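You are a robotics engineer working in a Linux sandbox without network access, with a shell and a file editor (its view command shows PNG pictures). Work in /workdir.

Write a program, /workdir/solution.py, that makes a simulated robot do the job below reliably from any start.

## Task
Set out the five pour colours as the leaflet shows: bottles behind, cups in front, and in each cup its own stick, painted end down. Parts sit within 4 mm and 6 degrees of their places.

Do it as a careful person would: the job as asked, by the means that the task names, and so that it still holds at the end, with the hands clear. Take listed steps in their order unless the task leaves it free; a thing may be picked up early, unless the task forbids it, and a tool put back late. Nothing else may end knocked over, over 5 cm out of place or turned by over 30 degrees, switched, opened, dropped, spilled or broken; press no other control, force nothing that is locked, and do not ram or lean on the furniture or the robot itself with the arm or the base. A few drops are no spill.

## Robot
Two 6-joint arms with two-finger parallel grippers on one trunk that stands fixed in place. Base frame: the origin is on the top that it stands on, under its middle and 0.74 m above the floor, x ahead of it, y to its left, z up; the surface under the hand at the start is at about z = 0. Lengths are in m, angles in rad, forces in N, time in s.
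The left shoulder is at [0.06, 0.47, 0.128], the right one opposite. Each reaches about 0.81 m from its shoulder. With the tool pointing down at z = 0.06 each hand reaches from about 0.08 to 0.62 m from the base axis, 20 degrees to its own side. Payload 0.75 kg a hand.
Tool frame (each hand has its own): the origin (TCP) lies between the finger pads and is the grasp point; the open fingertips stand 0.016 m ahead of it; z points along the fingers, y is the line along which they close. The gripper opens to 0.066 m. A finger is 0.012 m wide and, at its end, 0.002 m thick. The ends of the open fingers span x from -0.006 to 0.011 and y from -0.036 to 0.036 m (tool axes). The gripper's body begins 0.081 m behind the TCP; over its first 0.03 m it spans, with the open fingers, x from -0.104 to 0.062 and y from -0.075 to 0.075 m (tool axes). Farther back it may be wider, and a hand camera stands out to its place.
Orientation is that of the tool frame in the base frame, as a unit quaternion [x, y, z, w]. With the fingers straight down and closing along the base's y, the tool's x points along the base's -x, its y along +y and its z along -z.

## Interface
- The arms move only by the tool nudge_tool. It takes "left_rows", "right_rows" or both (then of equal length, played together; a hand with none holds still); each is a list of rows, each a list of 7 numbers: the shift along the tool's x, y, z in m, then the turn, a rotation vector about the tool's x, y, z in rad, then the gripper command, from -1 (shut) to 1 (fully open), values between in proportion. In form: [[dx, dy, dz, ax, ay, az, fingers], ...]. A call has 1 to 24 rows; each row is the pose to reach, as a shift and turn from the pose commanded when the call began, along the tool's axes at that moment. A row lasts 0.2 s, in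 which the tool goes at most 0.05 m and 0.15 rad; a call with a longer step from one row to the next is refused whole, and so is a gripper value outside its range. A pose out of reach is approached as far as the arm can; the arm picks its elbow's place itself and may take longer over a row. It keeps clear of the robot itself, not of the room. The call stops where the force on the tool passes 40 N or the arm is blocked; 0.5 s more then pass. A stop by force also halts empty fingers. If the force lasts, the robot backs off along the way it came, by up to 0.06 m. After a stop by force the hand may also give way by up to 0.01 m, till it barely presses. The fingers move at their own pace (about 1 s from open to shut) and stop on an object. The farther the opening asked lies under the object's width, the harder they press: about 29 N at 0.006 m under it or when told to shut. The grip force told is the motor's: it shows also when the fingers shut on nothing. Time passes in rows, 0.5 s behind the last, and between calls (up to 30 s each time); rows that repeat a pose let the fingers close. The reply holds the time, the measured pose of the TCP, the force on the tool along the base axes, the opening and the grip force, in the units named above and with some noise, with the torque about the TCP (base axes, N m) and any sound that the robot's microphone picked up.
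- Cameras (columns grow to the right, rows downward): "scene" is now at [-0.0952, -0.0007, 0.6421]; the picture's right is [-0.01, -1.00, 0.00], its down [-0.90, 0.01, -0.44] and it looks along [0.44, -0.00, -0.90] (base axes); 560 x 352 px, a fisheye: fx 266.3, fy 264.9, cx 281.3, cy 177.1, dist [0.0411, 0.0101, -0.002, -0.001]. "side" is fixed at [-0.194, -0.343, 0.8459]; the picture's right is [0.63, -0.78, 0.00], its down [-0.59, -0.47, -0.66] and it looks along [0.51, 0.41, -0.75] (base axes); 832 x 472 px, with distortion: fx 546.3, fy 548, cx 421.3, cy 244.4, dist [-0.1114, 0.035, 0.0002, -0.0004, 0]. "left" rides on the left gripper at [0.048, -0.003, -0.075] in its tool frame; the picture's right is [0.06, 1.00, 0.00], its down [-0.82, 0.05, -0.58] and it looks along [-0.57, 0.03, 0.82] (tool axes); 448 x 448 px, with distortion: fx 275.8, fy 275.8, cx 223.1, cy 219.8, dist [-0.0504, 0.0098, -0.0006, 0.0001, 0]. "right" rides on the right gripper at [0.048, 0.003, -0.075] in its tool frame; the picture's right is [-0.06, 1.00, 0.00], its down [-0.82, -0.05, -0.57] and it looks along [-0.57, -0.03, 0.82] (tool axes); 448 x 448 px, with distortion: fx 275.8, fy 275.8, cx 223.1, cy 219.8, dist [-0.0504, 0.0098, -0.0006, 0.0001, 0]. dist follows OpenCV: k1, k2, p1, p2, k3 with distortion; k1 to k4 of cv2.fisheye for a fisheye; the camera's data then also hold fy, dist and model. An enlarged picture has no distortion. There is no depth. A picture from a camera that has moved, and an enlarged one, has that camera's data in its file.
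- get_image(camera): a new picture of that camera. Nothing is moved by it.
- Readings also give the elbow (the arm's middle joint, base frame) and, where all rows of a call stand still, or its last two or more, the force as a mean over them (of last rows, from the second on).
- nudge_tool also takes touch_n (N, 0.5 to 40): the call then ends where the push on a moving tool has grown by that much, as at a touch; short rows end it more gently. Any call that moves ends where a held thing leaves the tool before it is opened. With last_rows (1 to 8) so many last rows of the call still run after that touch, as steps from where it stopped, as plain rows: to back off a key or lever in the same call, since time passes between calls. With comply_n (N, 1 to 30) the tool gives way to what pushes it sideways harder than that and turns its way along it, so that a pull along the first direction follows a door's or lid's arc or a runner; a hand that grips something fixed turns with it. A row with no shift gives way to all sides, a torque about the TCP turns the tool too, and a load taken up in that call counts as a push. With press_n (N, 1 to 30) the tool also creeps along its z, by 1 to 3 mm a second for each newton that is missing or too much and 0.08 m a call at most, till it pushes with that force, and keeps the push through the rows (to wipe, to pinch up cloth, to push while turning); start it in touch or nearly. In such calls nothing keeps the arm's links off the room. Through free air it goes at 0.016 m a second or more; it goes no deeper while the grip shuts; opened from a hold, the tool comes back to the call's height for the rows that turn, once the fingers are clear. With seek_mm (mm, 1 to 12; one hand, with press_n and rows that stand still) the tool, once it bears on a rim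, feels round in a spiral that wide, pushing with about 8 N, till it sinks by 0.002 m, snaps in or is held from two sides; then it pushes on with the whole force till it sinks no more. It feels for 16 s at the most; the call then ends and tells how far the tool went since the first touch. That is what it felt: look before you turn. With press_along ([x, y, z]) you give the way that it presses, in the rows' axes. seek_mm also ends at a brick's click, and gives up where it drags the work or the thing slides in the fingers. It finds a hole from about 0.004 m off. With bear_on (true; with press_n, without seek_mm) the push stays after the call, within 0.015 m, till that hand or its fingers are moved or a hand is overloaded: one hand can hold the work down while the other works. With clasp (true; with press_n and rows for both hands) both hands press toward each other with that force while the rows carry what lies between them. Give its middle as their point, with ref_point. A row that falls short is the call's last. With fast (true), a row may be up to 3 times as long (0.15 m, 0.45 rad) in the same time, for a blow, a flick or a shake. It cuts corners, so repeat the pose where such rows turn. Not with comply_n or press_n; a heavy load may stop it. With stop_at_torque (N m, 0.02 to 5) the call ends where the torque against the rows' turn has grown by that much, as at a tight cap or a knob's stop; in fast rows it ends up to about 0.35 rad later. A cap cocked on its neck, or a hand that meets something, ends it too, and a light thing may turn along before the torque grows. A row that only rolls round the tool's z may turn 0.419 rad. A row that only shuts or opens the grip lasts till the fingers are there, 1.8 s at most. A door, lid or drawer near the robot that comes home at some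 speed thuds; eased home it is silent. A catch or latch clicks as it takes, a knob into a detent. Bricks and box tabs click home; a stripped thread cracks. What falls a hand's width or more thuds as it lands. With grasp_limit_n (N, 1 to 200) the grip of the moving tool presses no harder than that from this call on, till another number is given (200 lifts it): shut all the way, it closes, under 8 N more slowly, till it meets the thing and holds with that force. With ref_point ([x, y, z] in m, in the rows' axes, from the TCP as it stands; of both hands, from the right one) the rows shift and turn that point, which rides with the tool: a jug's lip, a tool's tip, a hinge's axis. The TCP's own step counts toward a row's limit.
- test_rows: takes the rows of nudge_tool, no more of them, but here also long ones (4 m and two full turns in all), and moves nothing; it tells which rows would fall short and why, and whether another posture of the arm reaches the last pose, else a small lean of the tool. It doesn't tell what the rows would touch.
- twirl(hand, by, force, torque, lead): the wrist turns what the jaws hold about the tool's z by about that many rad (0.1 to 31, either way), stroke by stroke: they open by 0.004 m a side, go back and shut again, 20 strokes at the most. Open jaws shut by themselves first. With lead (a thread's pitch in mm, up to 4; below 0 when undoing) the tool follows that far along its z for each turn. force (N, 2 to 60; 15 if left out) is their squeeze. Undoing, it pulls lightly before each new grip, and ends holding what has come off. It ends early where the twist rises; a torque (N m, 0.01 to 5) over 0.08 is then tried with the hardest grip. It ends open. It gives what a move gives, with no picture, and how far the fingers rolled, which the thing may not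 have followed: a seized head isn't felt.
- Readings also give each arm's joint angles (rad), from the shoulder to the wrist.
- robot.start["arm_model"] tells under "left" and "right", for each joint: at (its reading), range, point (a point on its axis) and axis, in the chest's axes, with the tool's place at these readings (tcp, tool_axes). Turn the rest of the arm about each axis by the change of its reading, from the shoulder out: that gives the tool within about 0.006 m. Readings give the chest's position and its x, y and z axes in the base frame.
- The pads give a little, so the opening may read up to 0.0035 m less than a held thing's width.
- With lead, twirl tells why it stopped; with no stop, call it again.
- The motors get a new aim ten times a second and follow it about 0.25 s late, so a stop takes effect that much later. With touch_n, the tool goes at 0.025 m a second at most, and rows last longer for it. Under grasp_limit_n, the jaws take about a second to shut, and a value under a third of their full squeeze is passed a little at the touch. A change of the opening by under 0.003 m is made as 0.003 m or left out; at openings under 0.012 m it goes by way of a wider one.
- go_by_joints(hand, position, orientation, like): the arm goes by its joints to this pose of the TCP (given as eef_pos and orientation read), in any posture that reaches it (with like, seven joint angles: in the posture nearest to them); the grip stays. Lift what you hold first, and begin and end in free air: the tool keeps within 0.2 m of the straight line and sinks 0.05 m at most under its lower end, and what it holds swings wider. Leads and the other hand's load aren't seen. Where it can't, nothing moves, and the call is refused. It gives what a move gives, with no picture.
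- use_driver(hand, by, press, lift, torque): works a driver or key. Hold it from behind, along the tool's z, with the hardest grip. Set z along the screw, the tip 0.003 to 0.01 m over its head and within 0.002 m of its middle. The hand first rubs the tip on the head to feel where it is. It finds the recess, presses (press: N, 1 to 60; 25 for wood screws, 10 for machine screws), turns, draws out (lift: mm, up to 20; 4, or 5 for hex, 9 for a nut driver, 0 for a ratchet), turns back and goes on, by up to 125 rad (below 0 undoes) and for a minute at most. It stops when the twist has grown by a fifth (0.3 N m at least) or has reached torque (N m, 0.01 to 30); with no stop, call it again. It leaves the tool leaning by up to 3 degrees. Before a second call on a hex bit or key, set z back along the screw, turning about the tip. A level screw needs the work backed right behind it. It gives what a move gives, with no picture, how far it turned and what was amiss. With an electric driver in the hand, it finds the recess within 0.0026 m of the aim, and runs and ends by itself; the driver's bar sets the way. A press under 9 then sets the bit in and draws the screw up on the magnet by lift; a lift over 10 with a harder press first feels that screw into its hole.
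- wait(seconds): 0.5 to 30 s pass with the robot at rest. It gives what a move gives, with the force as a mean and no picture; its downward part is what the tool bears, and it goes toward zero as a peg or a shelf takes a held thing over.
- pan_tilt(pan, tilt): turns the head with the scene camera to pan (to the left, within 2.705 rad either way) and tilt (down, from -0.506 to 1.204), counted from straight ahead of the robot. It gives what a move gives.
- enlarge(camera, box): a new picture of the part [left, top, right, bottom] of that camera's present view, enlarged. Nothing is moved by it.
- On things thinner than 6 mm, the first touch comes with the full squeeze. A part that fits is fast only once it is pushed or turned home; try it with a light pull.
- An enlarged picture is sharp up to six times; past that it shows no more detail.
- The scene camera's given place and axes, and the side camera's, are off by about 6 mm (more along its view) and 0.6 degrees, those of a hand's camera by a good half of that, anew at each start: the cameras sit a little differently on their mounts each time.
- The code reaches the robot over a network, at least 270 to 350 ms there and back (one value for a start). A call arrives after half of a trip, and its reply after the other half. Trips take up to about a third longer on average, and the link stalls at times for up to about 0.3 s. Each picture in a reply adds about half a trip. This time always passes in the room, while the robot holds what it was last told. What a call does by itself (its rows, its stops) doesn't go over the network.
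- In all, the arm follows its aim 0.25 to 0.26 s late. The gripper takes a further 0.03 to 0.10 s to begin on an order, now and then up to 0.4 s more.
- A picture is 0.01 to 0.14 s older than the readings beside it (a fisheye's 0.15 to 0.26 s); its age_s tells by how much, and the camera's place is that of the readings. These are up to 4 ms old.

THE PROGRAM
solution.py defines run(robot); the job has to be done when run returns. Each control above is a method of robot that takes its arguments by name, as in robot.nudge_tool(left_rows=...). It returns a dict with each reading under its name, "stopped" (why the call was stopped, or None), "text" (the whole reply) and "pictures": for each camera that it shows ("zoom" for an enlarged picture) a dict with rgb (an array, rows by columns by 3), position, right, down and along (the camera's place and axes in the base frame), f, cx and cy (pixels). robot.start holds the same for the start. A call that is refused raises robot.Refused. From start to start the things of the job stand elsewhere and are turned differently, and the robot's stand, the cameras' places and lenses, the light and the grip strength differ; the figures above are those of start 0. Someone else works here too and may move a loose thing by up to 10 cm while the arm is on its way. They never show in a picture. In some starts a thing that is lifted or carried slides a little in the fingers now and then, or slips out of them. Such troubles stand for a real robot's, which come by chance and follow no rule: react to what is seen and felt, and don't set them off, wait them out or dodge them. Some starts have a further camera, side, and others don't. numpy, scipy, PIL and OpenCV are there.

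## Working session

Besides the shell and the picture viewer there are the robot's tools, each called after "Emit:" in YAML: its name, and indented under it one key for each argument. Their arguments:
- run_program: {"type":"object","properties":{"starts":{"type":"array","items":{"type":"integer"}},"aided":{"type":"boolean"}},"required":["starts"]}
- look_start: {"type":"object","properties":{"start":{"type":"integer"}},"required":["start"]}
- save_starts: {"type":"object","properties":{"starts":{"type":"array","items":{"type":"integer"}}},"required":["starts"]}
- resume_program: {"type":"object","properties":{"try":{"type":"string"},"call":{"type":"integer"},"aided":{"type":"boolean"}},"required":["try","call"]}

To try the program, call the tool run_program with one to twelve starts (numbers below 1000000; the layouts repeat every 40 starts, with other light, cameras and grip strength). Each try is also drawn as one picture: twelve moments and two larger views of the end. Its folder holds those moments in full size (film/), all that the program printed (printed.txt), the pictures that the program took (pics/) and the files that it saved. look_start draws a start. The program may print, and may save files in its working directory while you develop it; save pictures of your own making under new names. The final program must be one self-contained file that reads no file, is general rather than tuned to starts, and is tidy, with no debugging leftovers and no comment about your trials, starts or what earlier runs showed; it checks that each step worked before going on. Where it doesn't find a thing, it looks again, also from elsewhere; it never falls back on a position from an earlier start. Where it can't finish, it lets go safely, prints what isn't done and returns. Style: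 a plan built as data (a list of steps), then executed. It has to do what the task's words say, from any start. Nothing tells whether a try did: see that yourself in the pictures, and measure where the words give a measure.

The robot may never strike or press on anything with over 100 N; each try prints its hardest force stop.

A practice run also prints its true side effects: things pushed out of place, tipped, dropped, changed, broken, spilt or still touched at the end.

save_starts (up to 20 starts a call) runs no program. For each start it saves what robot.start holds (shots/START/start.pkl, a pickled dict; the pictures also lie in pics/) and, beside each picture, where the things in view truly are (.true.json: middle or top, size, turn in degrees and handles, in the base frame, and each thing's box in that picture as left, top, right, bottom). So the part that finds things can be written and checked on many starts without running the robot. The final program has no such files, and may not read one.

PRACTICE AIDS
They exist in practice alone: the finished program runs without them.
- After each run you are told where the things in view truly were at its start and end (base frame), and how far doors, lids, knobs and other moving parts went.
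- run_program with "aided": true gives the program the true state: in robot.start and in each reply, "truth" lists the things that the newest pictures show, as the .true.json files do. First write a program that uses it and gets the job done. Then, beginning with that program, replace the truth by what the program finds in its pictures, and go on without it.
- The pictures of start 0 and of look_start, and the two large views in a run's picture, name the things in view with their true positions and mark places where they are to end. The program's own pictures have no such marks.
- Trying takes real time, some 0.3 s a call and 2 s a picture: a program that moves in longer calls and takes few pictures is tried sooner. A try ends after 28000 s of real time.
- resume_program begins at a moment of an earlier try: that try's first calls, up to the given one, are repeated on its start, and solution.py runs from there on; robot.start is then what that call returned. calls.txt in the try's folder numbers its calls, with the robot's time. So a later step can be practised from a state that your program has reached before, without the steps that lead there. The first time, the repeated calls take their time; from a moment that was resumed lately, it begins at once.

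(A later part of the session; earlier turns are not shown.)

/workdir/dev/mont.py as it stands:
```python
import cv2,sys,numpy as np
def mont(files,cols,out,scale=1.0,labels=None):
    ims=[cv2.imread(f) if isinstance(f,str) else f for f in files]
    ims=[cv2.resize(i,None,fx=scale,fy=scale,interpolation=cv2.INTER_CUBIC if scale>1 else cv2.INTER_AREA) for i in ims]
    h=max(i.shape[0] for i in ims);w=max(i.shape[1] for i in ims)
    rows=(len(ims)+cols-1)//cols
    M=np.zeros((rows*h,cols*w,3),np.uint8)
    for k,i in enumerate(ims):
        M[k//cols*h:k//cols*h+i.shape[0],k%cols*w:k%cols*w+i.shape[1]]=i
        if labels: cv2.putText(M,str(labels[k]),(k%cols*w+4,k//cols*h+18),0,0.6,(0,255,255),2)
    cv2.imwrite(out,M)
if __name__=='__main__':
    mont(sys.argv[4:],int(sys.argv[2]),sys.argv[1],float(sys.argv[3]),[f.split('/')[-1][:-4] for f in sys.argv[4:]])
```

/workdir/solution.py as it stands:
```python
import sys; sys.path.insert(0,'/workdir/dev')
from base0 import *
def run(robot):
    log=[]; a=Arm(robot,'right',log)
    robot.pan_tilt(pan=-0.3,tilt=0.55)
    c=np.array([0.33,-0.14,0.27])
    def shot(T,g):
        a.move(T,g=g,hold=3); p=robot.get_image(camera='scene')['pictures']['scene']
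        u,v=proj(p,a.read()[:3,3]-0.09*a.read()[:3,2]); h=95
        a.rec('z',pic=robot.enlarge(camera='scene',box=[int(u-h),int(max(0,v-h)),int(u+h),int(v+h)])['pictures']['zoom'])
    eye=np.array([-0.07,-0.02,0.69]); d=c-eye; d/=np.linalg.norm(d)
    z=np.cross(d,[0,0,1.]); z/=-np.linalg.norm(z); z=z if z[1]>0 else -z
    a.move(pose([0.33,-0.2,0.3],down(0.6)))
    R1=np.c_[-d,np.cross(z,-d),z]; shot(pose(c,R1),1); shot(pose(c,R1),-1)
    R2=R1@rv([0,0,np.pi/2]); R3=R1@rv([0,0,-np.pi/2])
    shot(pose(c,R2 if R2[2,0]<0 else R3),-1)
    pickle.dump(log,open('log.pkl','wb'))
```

View /workdir/dev/m.png

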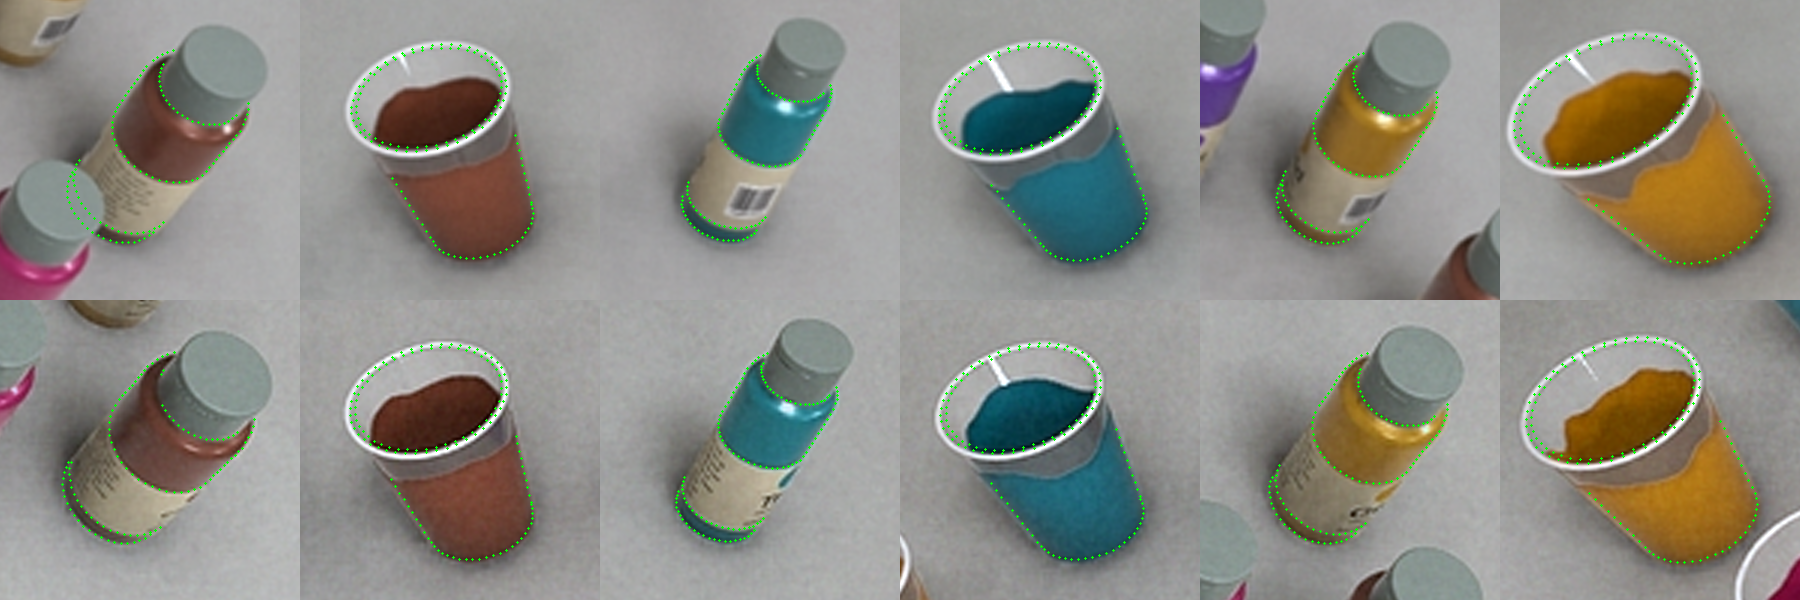

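```bash
cd /workdir; ls; ls dev dev/src; cat dev/build.py; cat dev/u.py
```

```text
dev
pics
runs
shots
solution.py
start0
dev:
__pycache__
a1.py
a2.py
a3.py
a4.py
a5.py
a6.py
ba.py
base0.py
build.py
fits.pkl
k0.py
m.png
m2.png
mont.py
sol.py
src
stats.py
u.py
v0.py

dev/src:
10_base.py
20_view.py
30_shapes.py
import glob,sys,os
D='/workdir/dev/'
def source(upto='99'):
    return '\n\n'.join(open(f).read().rstrip('\n')+'\n' for f in sorted(glob.glob(D+'src/*.py')) if os.path.basename(f)[:2]<=upto)
if __name__=='__main__':
    s=source(); open(D+'sol.py','w').write(s)
    if len(sys.argv)>1 and sys.argv[1]=='final': open('/workdir/solution.py','w').write(s)
    elif len(sys.argv)>1: open('/workdir/solution.py','w').write(s+'\n\n'+''.join(open(D+a+'.py').read()+'\n' for a in sys.argv[1:]))
import sys; sys.path.insert(0,'/workdir/dev')
import json,glob,pickle,time,re
from sol import *
from mont import mont
np.set_printoptions(precision=1,suppress=True,linewidth=190)
def load(f):
    f=f[:-4] if f.endswith('.png') else f
    p=json.load(open(f+'.json')); p['rgb']=cv2.imread(f+'.png')[:,:,::-1].copy(); return p
def lv(f): p=load(f); return View(p,camera_pose(p))
def truth(i):
    th={}
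    for f in glob.glob(f'/workdir/shots/{i%40}/pics/*.true.json'):
        for t in json.load(open(f))['things']:
            n=t['name']; c=[c for c in PAINTS if c in n.split()]; k=[k for k in('bottle','cup','stick') if k in n]
            th[(k[0],c[0]) if c else n]=np.array(t['centre'])
    return th
def bgr(v,sc=1): return cv2.resize(np.clip(v.rgb[:,:,::-1]*170,0,255).astype(np.uint8),None,fx=sc,fy=sc,interpolation=cv2.INTER_CUBIC)
def dots(im,uv,sc=1,col=(0,255,0),r=1):
    for u in uv: cv2.circle(im,tuple(int(round(x)) for x in np.clip((u+0.5)*sc-0.5,-9999,9999)),r,col,-1)
    return im
def crop(im,c,h):
    x,y=int(c[0]),int(c[1]); return cv2.copyMakeBorder(im,h,h,h,h,0)[max(y,0):max(y,0)+2*h,max(x,0):max(x,0)+2*h]
```

```bash
cd /workdir/dev; cat src/10_base.py src/20_view.py
```

```text
"""Sets out the five pour colours on the tray as the leaflet shows: bottles, then cups, then sticks.

The head camera finds the tray, the leaflet and the things. The tray's rings then serve as a
calibration target for both arms, and every grasp and set-down is aimed by the hand's own camera.
What one arm cannot bring to its place is passed to the other: bottles and cups by way of the
table, sticks from hand to hand.
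"""
import itertools
from collections import namedtuple

import cv2
import numpy as np
from scipy.ndimage import maximum_filter1d
from scipy.optimize import least_squares, linear_sum_assignment
from scipy.spatial.distance import cdist
from scipy.spatial.transform import Rotation

# Hue (degrees), its tolerance, least saturation, and the two channels whose contrast shows the paint.
PAINTS = {
    "copper": (13, 9, 0.26, 0, 1),
    "teal": (190, 22, 0.22, 1, 0),
    "violet": (261, 22, 0.22, 2, 1),
    "berry": (338, 14, 0.30, 0, 1),
    "gold": (38, 6, 0.57, 1, 2),
}

# The tray: x to the back, y to the left, origin on the table under its middle.
PITCH, BOARD_TOP, BOARD_HALF = 0.08, 0.010, (0.067, 0.205)
Ring = namedtuple("Ring", "x inner outer top")
RINGS = {"bottle": Ring(0.036, 0.0185, 0.0218, 0.038), "cup": Ring(-0.036, 0.0251, 0.0285, 0.032)}

# The things: origin at the foot, z along the axis; a stick's x is the normal of its face.
BOTTLE_R, BOTTLE_H, CAP_R, CAP_FROM, SHOULDER, LABEL = 0.0165, 0.104, 0.0128, 0.085, 0.081, (0.011, 0.051)
CUP_FOOT_R, CUP_RIM_R, CUP_H, CUP_PAINT = 0.020, 0.028, 0.070, 0.052
STICK_L, STICK_W, STICK_T, STICK_PAINT = 0.114, 0.014, 0.002, 0.062
RACK_TOP, RACK_FLOOR, RACK_PITCH = 0.030, 0.006, 0.04

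FULL_OPEN = 0.066
X, Y, Z = np.eye(3)


class Trouble(Exception):
    """A step did not work out; the message says what was seen or felt."""


# ---------------------------------------------------------------- geometry

def turn(vector):
    return cv2.Rodrigues(np.asarray(vector, float))[0]


def turn_of(R):
    return Rotation.from_matrix(R).as_rotvec()


def pose(position, R=np.eye(3)):
    T = np.eye(4)
    T[:3, :3], T[:3, 3] = R, position
    return T


def inv(T):
    return pose(-T[:3, 3] @ T[:3, :3], T[:3, :3].T)


def apply(T, points):
    return np.asarray(points, float) @ T[:3, :3].T + T[:3, 3]


def shifted(T, shift):
    return pose(T[:3, 3] + shift, T[:3, :3])


def twist(six):
    return pose(six[:3], turn(six[3:]))


def offset(A, B):
    """The shift and the turn, in base axes, that lead from pose A to pose B."""
    return np.r_[B[:3, 3] - A[:3, 3], turn_of(B[:3, :3] @ A[:3, :3].T)]


def between(A, B, share):
    d = offset(A, B) * share
    return pose(A[:3, 3] + d[:3], turn(d[3:]) @ A[:3, :3])


def norm(v):
    return np.linalg.norm(v, axis=-1)


def unit(v):
    return v / (norm(v)[..., None] + 1e-12)


def wrap(angle):
    return (angle + np.pi) % (2 * np.pi) - np.pi


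def swing(a, b):
    """The least rotation that takes direction a to direction b."""
    axis = np.cross(a, b)
    return turn(unit(axis) * np.arctan2(norm(axis), np.dot(a, b)))


def lean_of(T):
    return np.arccos(np.clip(T[2, 2], -1, 1))


def grid(*axes):
    return np.stack(np.meshgrid(*axes, indexing="ij"), -1).reshape(-1, len(axes))


def steps(half, step):
    n = int(np.ceil(half / step - 1e-9))
    return np.arange(-n, n + 1) * step


def circle(z, radius, n=24):
    a = np.arange(n) * 2 * np.pi / n
    return np.stack([radius * np.cos(a), radius * np.sin(a), np.full(n, z)], 1)


Solid = namedtuple("Solid", "T half radius")


def box(T, centre, half):
    return Solid(T @ pose(centre), np.array(half), 0.0)


def cylinder(T, low, high, radius):
    return Solid(T @ pose([0, 0, (low + high) / 2]), np.array([0, 0, (high - low) / 2]), radius)


def distance(points, solids):
    """Signed distance of points to the nearest solid, for distances up to 0.1 m."""
    flat = points.reshape(-1, 3).astype(np.float32)
    nearest = np.full(len(flat), 0.1, np.float32)
    low, high = flat.min(0), flat.max(0)
    for T, half, radius in solids:
        if norm(np.clip(T[:3, 3], low, high) - T[:3, 3]) > norm(half) + radius + 0.1:
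            continue
        T, half = T.astype(np.float32), half.astype(np.float32)
        x, y, z = np.abs(T[:3, :3].T @ (flat - T[:3, 3]).T) - half[:, None]
        across = np.hypot(np.maximum(x, 0), np.maximum(y, 0)) + np.minimum(np.maximum(x, y), 0) - radius
        outside = np.hypot(np.maximum(across, 0), np.maximum(z, 0))
        nearest = np.minimum(nearest, outside + np.minimum(np.maximum(across, z), 0))
    return nearest.reshape(points.shape[:-1])
# ---------------------------------------------------------------- pictures

def sample(image, uv):
    flat = uv.reshape(-1, 2).astype(np.float32)
    padded = np.concatenate([flat, np.zeros((1024 - len(flat) % 1024, 2), np.float32)]).reshape(-1, 1024, 2)
    values = cv2.remap(image, padded, None, cv2.INTER_LINEAR, borderMode=cv2.BORDER_REPLICATE)
    return values.reshape((-1,) + image.shape[2:])[:len(flat)].reshape(uv.shape[:-1] + image.shape[2:])


def ramp(value, middle, width):
    return np.clip(0.5 + (value - middle) / width, 0, 1)


def camera_pose(picture):
    u, _, vt = np.linalg.svd(np.array([picture["right"], picture["down"], picture["along"]], float).T)
    return pose(picture["position"], u @ vt)


class View:
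    """A picture with its lens and pose, white-balanced so that the table is grey 1."""

    def __init__(self, picture, T, white=None):
        self.T = T
        self.f = np.array([picture["f"], picture.get("fy", picture["f"])], float)
        self.c = np.array([picture["cx"], picture["cy"]], float)
        self.lens, self.k = picture.get("model"), picture.get("dist")
        raw = np.asarray(picture["rgb"], np.float32)
        self.size = np.array(raw.shape[1::-1])
        self.white = self.table_colour(raw, white)
        self.rgb = raw / self.white
        self.maps = {}

    @property
    def eye(self):
        return self.T[:3, 3]

    def table_colour(self, raw, otherwise):
        uv = grid(np.arange(4, self.size[0], 8), np.arange(4, self.size[1], 8))
        ray = self.ray(uv)
        spot = self.eye - ray * self.eye[2] / np.minimum(ray[:, 2:], -1e-3)
        colours = raw[uv[:, 1], uv[:, 0]]
        grey = (colours.max(1) > 90) & (colours.min(1) > 0.76 * colours.max(1))
        table = grey & (abs(spot[:, 0] - 0.3) < 0.27) & (abs(spot[:, 1]) < 0.6)
        if table.sum() > 200:
            return np.median(colours[table], 0)
        if otherwise is not None:
            return otherwise
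        return np.median(colours[grey] if grey.any() else colours + 1, 0)

    def bend(self, xy):
        r2, k = (xy ** 2).sum(-1, keepdims=True), self.k
        if self.lens == "fisheye":
            r = np.sqrt(r2) + 1e-12
            t = np.arctan(r)
            return xy / r * t * (1 + k[0] * t ** 2 + k[1] * t ** 4 + k[2] * t ** 6 + k[3] * t ** 8)
        if self.lens is None:
            return xy
        r2, x, y = np.minimum(r2, 3), xy[..., :1], xy[..., 1:]
        skew = [2 * k[2] * x * y + k[3] * (r2 + 2 * x * x), k[2] * (r2 + 2 * y * y) + 2 * k[3] * x * y]
        return xy * (1 + k[0] * r2 + k[1] * r2 ** 2 + k[4] * r2 ** 3) + np.concatenate(skew, -1)

    def px(self, points):
        local = (np.asarray(points, float) - self.eye) @ self.T[:3, :3]
        return self.bend(local[..., :2] / np.maximum(local[..., 2:], 2e-3)) * self.f + self.c

    def ray(self, uv):
        bent = (np.asarray(uv, float) - self.c) / self.f
        xy = bent
        for _ in range(12 if self.lens else 0):
            xy = xy + bent - self.bend(xy)
        return np.concatenate([xy, np.ones_like(xy[..., :1])], -1) @ self.T[:3, :3].T

    def on_level(self, uv, z):
        ray = self.ray(uv)
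        return self.eye + ray * (z - self.eye[2]) / np.minimum(ray[..., 2:], -1e-3)

    def holds(self, uv, margin=3):
        return ((uv >= margin) & (uv <= self.size - 1 - margin)).all(-1)

    def scale(self, point):
        """Pixels to the metre at that point."""
        return self.f[0] / max((point - self.eye) @ self.T[:3, 2], 0.03)

    def map(self, name):
        if name not in self.maps:
            self.maps[name] = self.make_map(name)
        return self.maps[name]

    def make_map(self, name):
        if name == "soft":
            return cv2.GaussianBlur(self.rgb, (0, 0), 0.7)
        soft = self.map("soft")
        if name == "hsv":
            return cv2.cvtColor(soft, cv2.COLOR_RGB2HSV)
        if name == "light":
            return np.log((soft.min(2) + soft.mean(2)) / 2 + 0.13)
        if name == "shade":
            return -np.minimum(soft.max(2), 0.7)
        if name == "warm":
            return (soft[..., 0] - soft[..., 2]) / (soft[..., 0] + soft[..., 2] + 0.1)
        if name == "robot":
            dark = (soft.max(2) < 0.42) & (np.ptp(soft, axis=2) < 0.06)
            dark = cv2.morphologyEx(dark.astype(np.float32), cv2.MORPH_OPEN, np.ones((3, 3)))
            return cv2.dilate(cv2.morphologyEx(dark, cv2.MORPH_CLOSE, np.ones((7, 7))), np.ones((5, 5)))
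        high, low = PAINTS[name][3:]
        return (soft[..., high] - soft[..., low]) / (soft[..., high] + soft[..., low] + 0.1)

    def tint(self, hue, tolerance, least, most=2.0):
        h, s, v = self.map("hsv").transpose(2, 0, 1)
        near = 1 - ramp(abs((h - hue + 180) % 360 - 180), tolerance, 4)
        return near * ramp(s, least, 0.1) * (1 - ramp(s, most, 0.1)) * ramp(s * v, 0.07, 0.04)

    def paint(self, colour):
        """How surely each pixel shows that paint."""
        if ("paint", colour) not in self.maps:
            self.maps["paint", colour] = self.tint(*PAINTS[colour][:3])
        return self.maps["paint", colour]

    def ridges(self, width):
        """Bright bands up to that many pixels wide."""
        size = int(2 * width + 5) | 1
        kernel = cv2.getStructuringElement(cv2.MORPH_ELLIPSE, (size, size))
        return np.minimum(cv2.morphologyEx(self.map("light"), cv2.MORPH_TOPHAT, kernel), 0.3) * (1 - self.map("robot"))


# ---------------------------------------------------------------- fitting outlines to edges

# Points of an outline, its direction there, and the way across it in which the named map falls.
Edge = namedtuple("Edge", "points along across map")
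Fit = namedtuple("Fit", "T information matched share")


def hoop(z, radius, name, across, eye=None, side=0, n=48):
    """A circle round the axis; across is (outward, upward); side keeps the near (1) or far (-1) part."""
    points = circle(z, radius, n)
    outward = circle(0, 1, n)
    keep = np.ones(n, bool) if not side else side * (outward @ eye - radius) > 0
    return Edge(points[keep], np.cross(Z, outward)[keep], (across[0] * outward + across[1] * Z)[keep], name)


def line(start, end, across, name, n=10):
    points = np.linspace(start, end, n)
    return Edge(points, np.tile(unit(points[-1] - points[0]), (n, 1)), np.tile(across, (n, 1)), name)


def flanks(low, high, name, eye, n=10):
    """The two lines that bound a cone from (z, radius) low to high, as seen from the eye."""
    slope = (high[1] - low[1]) / (high[0] - low[0])
    cosine = (low[1] + slope * (eye[2] - low[0])) / max(norm(eye[:2]), 1e-6)
    if abs(cosine) > 0.9:
        return []
    outward = [turn(Z * (np.arctan2(eye[1], eye[0]) + side * np.arccos(cosine))) @ X for side in (-1, 1)]
    return [line(o * low[1] + Z * low[0], o * high[1] + Z * high[0], o, name, n) for o in outward]


def unblocked(points, eye, solids):
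    if not solids or not len(points):
        return np.ones(len(points), bool)
    way = eye - points
    along = np.minimum(np.geomspace(0.004, 0.2, 26), 0.8 * norm(way)[:, None])
    return distance(points[:, None] + along[..., None] * unit(way)[:, None], solids).min(1) > 0


def project_outline(view, outline, T, solids):
    """The outline's visible points: model points, pixels, image normals and the names of their maps."""
    edges = outline(apply(inv(T), view.eye))
    points, along, across = (np.concatenate([edge[i] for edge in edges]) for i in range(3))
    names = np.concatenate([[edge.map] * len(edge.points) for edge in edges])
    uv = view.px(apply(T, points))
    normal = unit(view.px(apply(T, points + 1e-4 * along)) - uv)[:, ::-1] * [1, -1]
    normal *= np.sign(((view.px(apply(T, points + 1e-4 * across)) - uv) * normal).sum(1, keepdims=True))
    seen = view.holds(uv, 4) & ((sample(view.map("robot"), uv) < 0.2) | (names == "shade"))
    seen[seen] = unblocked(apply(T, points[seen]), view.eye, solids)
    return points[seen], uv[seen], normal[seen], names[seen]


def fall(view, names, uv, normal):
    """How fast each point's map falls along its normal; uv may hold several places for each point."""
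    rate = np.zeros(uv.shape[:-1])
    for name in set(names):
        own = names == name
        step = normal[own, None] * 0.6
        rate[own] = sample(view.map(name), uv[own] - step) - sample(view.map(name), uv[own] + step)
    return rate * view.holds(uv)


def snap(view, outline, T, shifts, solids=()):
    """The pose, among those shifted so, at which the outline best lies on edges."""
    points, _, normal, names = project_outline(view, outline, T, solids)
    if len(points) < 8:
        return T
    uv = view.px(apply(T, points)[:, None] + shifts)
    score = np.clip(fall(view, names, uv, normal), -0.02, 0.06).sum(0)
    return shifted(T, shifts[score.argmax()])


def fit_outline(view, outline, T, frame, spread, solids=(), reaches=(3, 2, 1.5)):
    """Moves the outline onto the picture's edges; spread is the prior's, as shift and turn about frame."""
    start, six, prior = T, np.zeros(6), np.diag(1 / np.square(spread))
    for reach in reaches:
        points, uv, normal, names = project_outline(view, outline, T, solids)
        if len(points) < 8:
            return Fit(T, prior, 0, 0.0)
        across = steps(reach + 0.25, 0.25)
        places = uv[:, None] + across[:, None] * normal[:, None]
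        beside = normal[:, None, ::-1] * [1, -1]
        rate = sum(fall(view, names, places + side * beside, normal) for side in (-1, 0, 1)) / 3
        peak = rate[:, 1:-1].argmax(1) + 1
        before, top, after = (rate[np.arange(len(peak)), peak + i] for i in (-1, 0, 1))
        found = uv + normal * (across[peak] + (before - after) / (8 * (before - 2 * top + after) - 1e-9))[:, None]
        strength = np.clip(top / 0.05, 0, 1) ** 2 * (top > 0.012) * (top >= before) * (top >= after)
        found[strength == 0] = uv[strength == 0]

        def miss(motion):
            return ((view.px(apply(frame @ twist(motion) @ inv(frame) @ start, points)) - found) * normal).sum(1)

        for _ in range(4):
            misses = miss(six)
            J = np.stack([(miss(six + d) - misses) / 1e-6 for d in np.eye(6) * 1e-6], 1)
            weight = strength / (1 + (3 * misses / reach) ** 2) * min(1, 40 / (strength.sum() + 1e-6)) / 0.3 ** 2
            information = J.T @ (weight[:, None] * J) + prior
            six = six - np.linalg.solve(information, J.T @ (weight * misses) + prior @ six)
        T = frame @ twist(six) @ inv(frame) @ start
    matched = int(((abs(miss(six)) < 0.9) & (strength > 0)).sum())
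    return Fit(T, information, matched, matched / len(points))
```

```bash
cd /workdir/dev; cat src/30_shapes.py; cat a6.py; cat base0.py; cat k0.py
```

```text
# ---------------------------------------------------------------- shapes

def socket_centre(kind, column):
    """In the tray's axes; column 0 is the leftmost."""
    return np.array([RINGS[kind].x, (2 - column) * PITCH, BOARD_TOP])


def tray_outline(_eye):
    edges = []
    for (kind, ring), column in itertools.product(RINGS.items(), range(5)):
        for radius, way in ((ring.inner, -1), (ring.outer, 1)):
            edge = hoop(ring.top - BOARD_TOP, radius, "light", (way, 0), n=36)
            edges.append(edge._replace(points=edge.points + socket_centre(kind, column)))
    return edges


def ring_middles():
    return np.concatenate([circle(ring.top - BOARD_TOP, (ring.inner + ring.outer) / 2, 14) + socket_centre(kind, column)
                           for kind, ring in RINGS.items() for column in range(5)])


def finger_outline(_eye):
    """The edges round the open fingertips as the hand's camera sees them, in tool axes."""
    edges = []
    for side in (-1, 1):
        near, far, top, under = np.array(FINGER_CORNERS) * [1, side, 1]
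        edges += [line(near + 0.1 * (top - near), top, X, "shade", 14),
                  line(near + 0.2 * (far - near), near + 0.8 * (far - near), -side * Y, "shade", 8),
                  line(far + 0.1 * (under - far), under, -side * Y, "shade", 14)]
    return edges


FINGER_CORNERS = [(0.005, 0.033, 0.016), (-0.005, 0.033, 0.016), (0.0105, 0.043, -0.002), (-0.013, 0.034, -0.008)]


def cup_radius(z):
    return CUP_FOOT_R + (CUP_RIM_R - 0.001 - CUP_FOOT_R) * z / CUP_H


def stick_corners(low, high):
    return grid([-STICK_T / 2, STICK_T / 2], [-STICK_W / 2, STICK_W / 2], [low, high])


class Thing:
    """A bottle, cup or stick: its shape, its colour and where it was last seen."""

    def __init__(self, kind, colour):
        self.kind, self.colour, self.T = kind, colour, None

    def __str__(self):
        return f"the {self.colour} {self.kind}"

    def solids(self, T=None):
        T = self.T if T is None else T
        if self.kind == "bottle":
            return [cylinder(T, 0, CAP_FROM, BOTTLE_R), cylinder(T, CAP_FROM, BOTTLE_H, CAP_R)]
        if self.kind == "cup":
            return [cylinder(T, 0, CUP_H / 2, cup_radius(CUP_H / 2)), cylinder(T, CUP_H / 2, CUP_H, CUP_RIM_R)]
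        return [box(T, [0, 0, STICK_L / 2], [STICK_T / 2, STICK_W / 2, STICK_L / 2])]

    def spheres(self):
        """Rows of centre and radius that fill the thing, in its own axes."""
        if self.kind == "stick":
            return grid([0], [-0.004, 0.004], np.linspace(0.003, STICK_L - 0.003, 15), [0.003])
        levels = ([(z, BOTTLE_R) for z in (0.005, 0.03, 0.055, 0.08)] if self.kind == "bottle"
                  else [(z, cup_radius(z) + 0.001) for z in (0.005, 0.025, 0.045, 0.065)])
        return np.concatenate([np.c_[circle(z, r - 0.005, 8), np.full(8, 0.005)] for z, r in levels])

    def patches(self):
        """Convex parts from foot to top, each with 1 if painted, 0 if not, and None if it may be either."""
        def part(low, high):
            return np.concatenate([circle(*low, 16), circle(*high, 16)])

        if self.kind == "bottle":
            return [(part((0, BOTTLE_R), (LABEL[0], BOTTLE_R)), 1),
                    (part((LABEL[0], BOTTLE_R), (LABEL[1], BOTTLE_R)), 0),
                    (part((LABEL[1], BOTTLE_R), (SHOULDER, BOTTLE_R)), 1),
                    (part((CAP_FROM, CAP_R), (BOTTLE_H, CAP_R)), 0)]
        if self.kind == "cup":
            return [(part((0, CUP_FOOT_R), (CUP_PAINT, cup_radius(CUP_PAINT))), 1)]
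        return [(stick_corners(0, RACK_TOP - RACK_FLOOR), None), (stick_corners(RACK_TOP - RACK_FLOOR, STICK_PAINT), 1)]

    def outline(self, eye):
        paint = self.colour
        if self.kind == "bottle":
            return [hoop(0.002, BOTTLE_R - 0.0005, paint, (1, -1), eye, 1),
                    hoop(LABEL[0], BOTTLE_R, paint, (0, 1), eye, 1),
                    hoop(LABEL[1], BOTTLE_R, paint, (0, -1), eye, 1),
                    hoop(SHOULDER, BOTTLE_R - 0.0005, paint, (1, 0), eye, -1),
                    hoop(CAP_FROM, CAP_R, paint, (0, 1), eye, 1),
                    *flanks((LABEL[1] + 0.002, BOTTLE_R), (SHOULDER - 0.002, BOTTLE_R), paint, eye)]
        if self.kind == "cup":
            foot = hoop(0.001, CUP_FOOT_R, paint, (1, 0), eye, 1)
            sides = flanks((0.004, cup_radius(0.004)), (0.04, cup_radius(0.04)), paint, eye)
            return [hoop(CUP_H - 0.001, CUP_RIM_R, "light", (1, 0)),
                    hoop(CUP_H - 0.001, CUP_RIM_R - 0.0018, "light", (-1, 0)), *([foot] + sides if sides else [])]
        edges = []
        for side in (-1, 1):
            y = side * STICK_W / 2
            edges += [line([0, y, 0.004], [0, y, STICK_PAINT - 0.008], side * Y, paint, 16),
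                      line([0, y, STICK_PAINT + 0.008], [0, y, STICK_L - 0.008], side * Y, "warm", 12)]
        outward = np.array([[0, np.cos(a), np.sin(a)] for a in np.linspace(0.4, np.pi - 0.4, 9)])
        tip = outward * STICK_W / 2 + Z * (STICK_L - STICK_W / 2)
        return edges + [Edge(tip, np.cross(X, outward), outward, "warm")]

    def own_blockers(self, T):
        """The cap hides part of a bottle's own outline."""
        return [cylinder(T, CAP_FROM + 0.004, BOTTLE_H, CAP_R)] if self.kind == "bottle" else []


def likeness(view, thing, T, solids=()):
    """Overlap (0 to 1) of the thing's paint, were it at T, with that paint in the picture; and the share in sight."""
    eye = apply(inv(T), view.eye)
    patches = thing.patches()[::1 if eye[2] > 0.05 else -1]
    hulls = [(cv2.convexHull(view.px(apply(T, points)).astype(np.float32))[:, 0], kind) for points, kind in patches]
    corners = np.concatenate([hull for hull, _ in hulls])
    border = 0.008 * view.scale(T[:3, 3])
    low, high = np.floor(corners.min(0) - border).astype(int), np.ceil(corners.max(0) + border).astype(int)
    start, end = np.maximum(low, 0), np.minimum(high, view.size)
    if (end <= start).any() or (high - low).max() > 2 * view.size.max():
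        return 0.0, 0.0
    drawn = np.zeros((high - low)[::-1], np.uint8)
    for hull, kind in hulls:
        cv2.fillConvexPoly(drawn, np.round((hull - low) * 16).astype(np.int32), 2 if kind is None else kind, shift=4)
    whole = (drawn == 1).sum()
    drawn = drawn[start[1] - low[1]:end[1] - low[1], start[0] - low[0]:end[0] - low[0]]
    window = np.s_[start[1]:end[1], start[0]:end[0]]
    paint, painted = view.paint(thing.colour)[window], drawn == 1
    counts = (drawn < 2) * np.maximum(1 - view.map("robot")[window], paint)
    for T_solid, half, radius in solids:
        if norm(T_solid[:3, 3] - view.eye) < norm(apply(T, Z * 0.04) - view.eye):
            shell = np.concatenate([circle(z, radius, 12) + [x, y, 0] for x, y, z in grid(*np.c_[-half, half])])
            cover = cv2.convexHull(view.px(apply(T_solid, shell)).astype(np.float32))[:, 0]
            cv2.fillConvexPoly(counts, np.round(np.clip(cover - start, -4000, 4000)).astype(np.int32), 0.0)
    union = (counts * np.maximum(paint, painted)).sum()
    return (counts * paint * painted).sum() / (union + 0.1 * whole + 1), (counts * painted).sum() / (whole + 1)
# head camera: tray fit, then things against truth -> absolute heights
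from u import *
import sol
ims=[]
for d in sorted(glob.glob('/workdir/runs/006_*')):
    st=int(d.split('start')[1]); th=truth(st); fs=sorted(glob.glob(d+'/pics/*zoom.png')); V=[lv(f) for f in fs]; v=V[0]
    t0=time.time(); rid=cv2.GaussianBlur(v.ridges(4),(0,0),2); M=ring_middles(); best=(0,)
    for a in steps(0.2,0.025):
        sh=grid(np.arange(0.24,0.36,0.004),np.arange(-0.02,0.22,0.004),[0]); s=sample(rid,v.px((M@turn(Z*a).T)[None]+sh[:,None])).mean(1)
        if s.max()>best[0]: best=(s.max(),pose(sh[s.argmax()],turn(Z*a)))
    T=best[1]; f=fit_outline(v,tray_outline,T,T,[.01,.01,.01,.01,.01,.1],reaches=(4,3,2,1.5))
    print(st,round(best[0],2),f.matched,round(f.share,2),f.T[:3,3]*1e3,turn_of(f.T[:3,:3])*1e3,np.sqrt(np.diag(np.linalg.inv(f.information)))*1e3,round(time.time()-t0,1))
    # camera correction from truth things
    obs=[]
    for (k,c),p in [(k,p) for k,p in th.items() if isinstance(k,tuple) and k[0]!='stick']:
        w=V[1 if k=='cup' else 2]; t=Thing(k,c); T0=pose([p[0],p[1],0]); T1=snap(w,t.outline,T0,grid(steps(.025,.001),steps(.025,.001),[0]),t.own_blockers(T0))
        g=fit_outline(w,t.outline,T1,T1,[.01,.01,1e-4,1e-3,1e-3,1e-3],t.own_blockers(T1)); mid=Z*0.06
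        if g.share>0.5: obs.append((w.ray(w.px(apply(g.T,mid))),p*[1,1,0]+mid))
        if st in(41,45) and c in('copper','gold','teal'):
            im=dots(bgr(w,3),project_outline(w,t.outline,g.T,t.own_blockers(g.T))[1],3); ims.append(crop(im,w.px(apply(g.T,Z*.04))*3,150))
    def rs(x):
        C=twist(x); e=apply(C,v.eye); return np.r_[np.concatenate([np.cross(unit(C[:3,:3]@r),p-e) for r,p in obs])*1e3,(e-v.eye)/0.006*0.4,x[3:]/0.01*0.4]
    r=least_squares(rs,np.zeros(6),loss='soft_l1'); Tt=twist(r.x)@f.T
    print('    n',len(obs),'rms',np.std(r.fun[:-6]).round(2),'tray',Tt[:3,3]*1e3,turn_of(Tt[:3,:3])*1e3)
mont(ims,6,'m.png')
import numpy as np, cv2, pickle, time
from scipy.spatial.transform import Rotation as Ro
def pose(p,R):
    T=np.eye(4); T[:3,:3]=R; T[:3,3]=p; return T
def rv(v): return Ro.from_rotvec(v).as_matrix()
DOWN=np.diag([-1.,1,-1])
def down(yaw=0,tilt=(0,0)): return rv([tilt[0],tilt[1],0])@rv([0,0,yaw])@DOWN
class Arm:
    def __init__(s,robot,side,log):
        s.r=robot; s.side=side; s.last=robot.start; s.cmd=s.read(); s.g=1; s.log=log
    def read(s):
        return pose(s.last[s.side+'_eef_pos'],Ro.from_quat(s.last[s.side+'_orientation']).as_matrix())
    def rec(s,kind,**k):
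        s.log.append(dict(kind=kind,side=s.side,cmd=s.cmd.copy(),read=s.read(),q=np.array(s.last[s.side+'_joint angles']),F=np.array(s.last[s.side+'_ft_force']),Tq=np.array(s.last[s.side+'_wrist_torque']),w=s.last[s.side+'_grip_width'],gf=s.last[s.side+'_grip_force'],stopped=s.last['stopped'],clock=s.last['clock'],**k))
    def joints(s,T):
        s.last=s.r.go_by_joints(hand=s.side,position=list(T[:3,3]),orientation=list(Ro.from_matrix(T[:3,:3]).as_quat()))
        s.cmd=T.copy(); s.rec('joints')
    def move(s,T,g=None,step=0.04,hold=0,**k):
        if g is not None: s.g=g
        while True:
            D=np.linalg.inv(s.cmd)@T; w=Ro.from_matrix(D[:3,:3]).as_rotvec()
            n=max(1,int(np.ceil(max(np.linalg.norm(D[:3,3])/step,np.linalg.norm(w)/0.14))))
            m=min(n,24-hold)
            rows=[list(D[:3,3]*i/n)+list(w*i/n)+[s.g] for i in range(1,m+1)]
            rows+= [rows[-1]]*hold
            s.last=s.r.nudge_tool(**{s.side+'_rows':[[float(x) for x in r] for r in rows]},**k)
            s.cmd=s.cmd@pose(D[:3,3]*m/n,rv(w*m/n)); s.rec('move')
            if s.last['stopped']: print('STOP',s.last['stopped']); return False
            if m==n: return True
    def pic(s,tag=''):
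        p=s.r.get_image(camera=s.side)['pictures'][s.side]; s.rec('pic',pic=p,tag=tag); return p
def proj(p,P):
    d=np.array(P)-p['position']; c=np.array([d@p['right'],d@p['down'],d@p['along']])
    if p.get('model')=='fisheye':
        th=np.arctan2(np.hypot(c[0],c[1]),c[2]); k=p['dist']; s=th*(1+k[0]*th**2+k[1]*th**4)/np.hypot(c[0],c[1])
        return p['cx']+p['f']*s*c[0],p['cy']+p['f']*s*c[1]
    return p['cx']+p['f']*c[0]/c[2],p['cy']+p['f']*c[1]/c[2]
import sys; sys.path.insert(0,'/workdir/dev')
from v0 import *
def rx(a): c,s=np.cos(a),np.sin(a); return np.array([[1,0,0],[0,c,-s],[0,s,c]])
def ry(a): c,s=np.cos(a),np.sin(a); return np.array([[c,0,s],[0,1,0],[-s,0,c]])
def rz(a): c,s=np.cos(a),np.sin(a); return np.array([[c,-s,0],[s,c,0],[0,0,1]])
SG={'left':np.array([-1,1,1,-1,1,-1]),'right':np.ones(6)}
SH={'left':np.array([0.06,0.47,0.128]),'right':np.array([0.06,-0.47,0.128])}
TOOL=np.array([[0,0,1.],[0,1,0],[-1,0,0]])
def fk(side,q,full=False):
    # q canonical (signs applied)
    R1=rz(q[0]); R2=R1@ry(q[1]); e=SH[side]+R2@[0.05955,0,0.3]; R3=R2@ry(q[2]-np.pi/2); w=e+R3@[0.3,0,0]
    R4=R3@rx(q[3]); R5=R4@ry(q[4]); R6=R5@rx(q[5]); T=pose(w+R6@[0.1998,0,0],R6@TOOL)
    if full: return T,[SH[side],SH[side],e,e,w,w],[R1[:,2],R2[:,1],R3[:,1],R4[:,0],R5[:,1],R6[:,0]]
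    return T
def canon(side,q7): return np.delete(np.array(q7),2)*SG[side]
```

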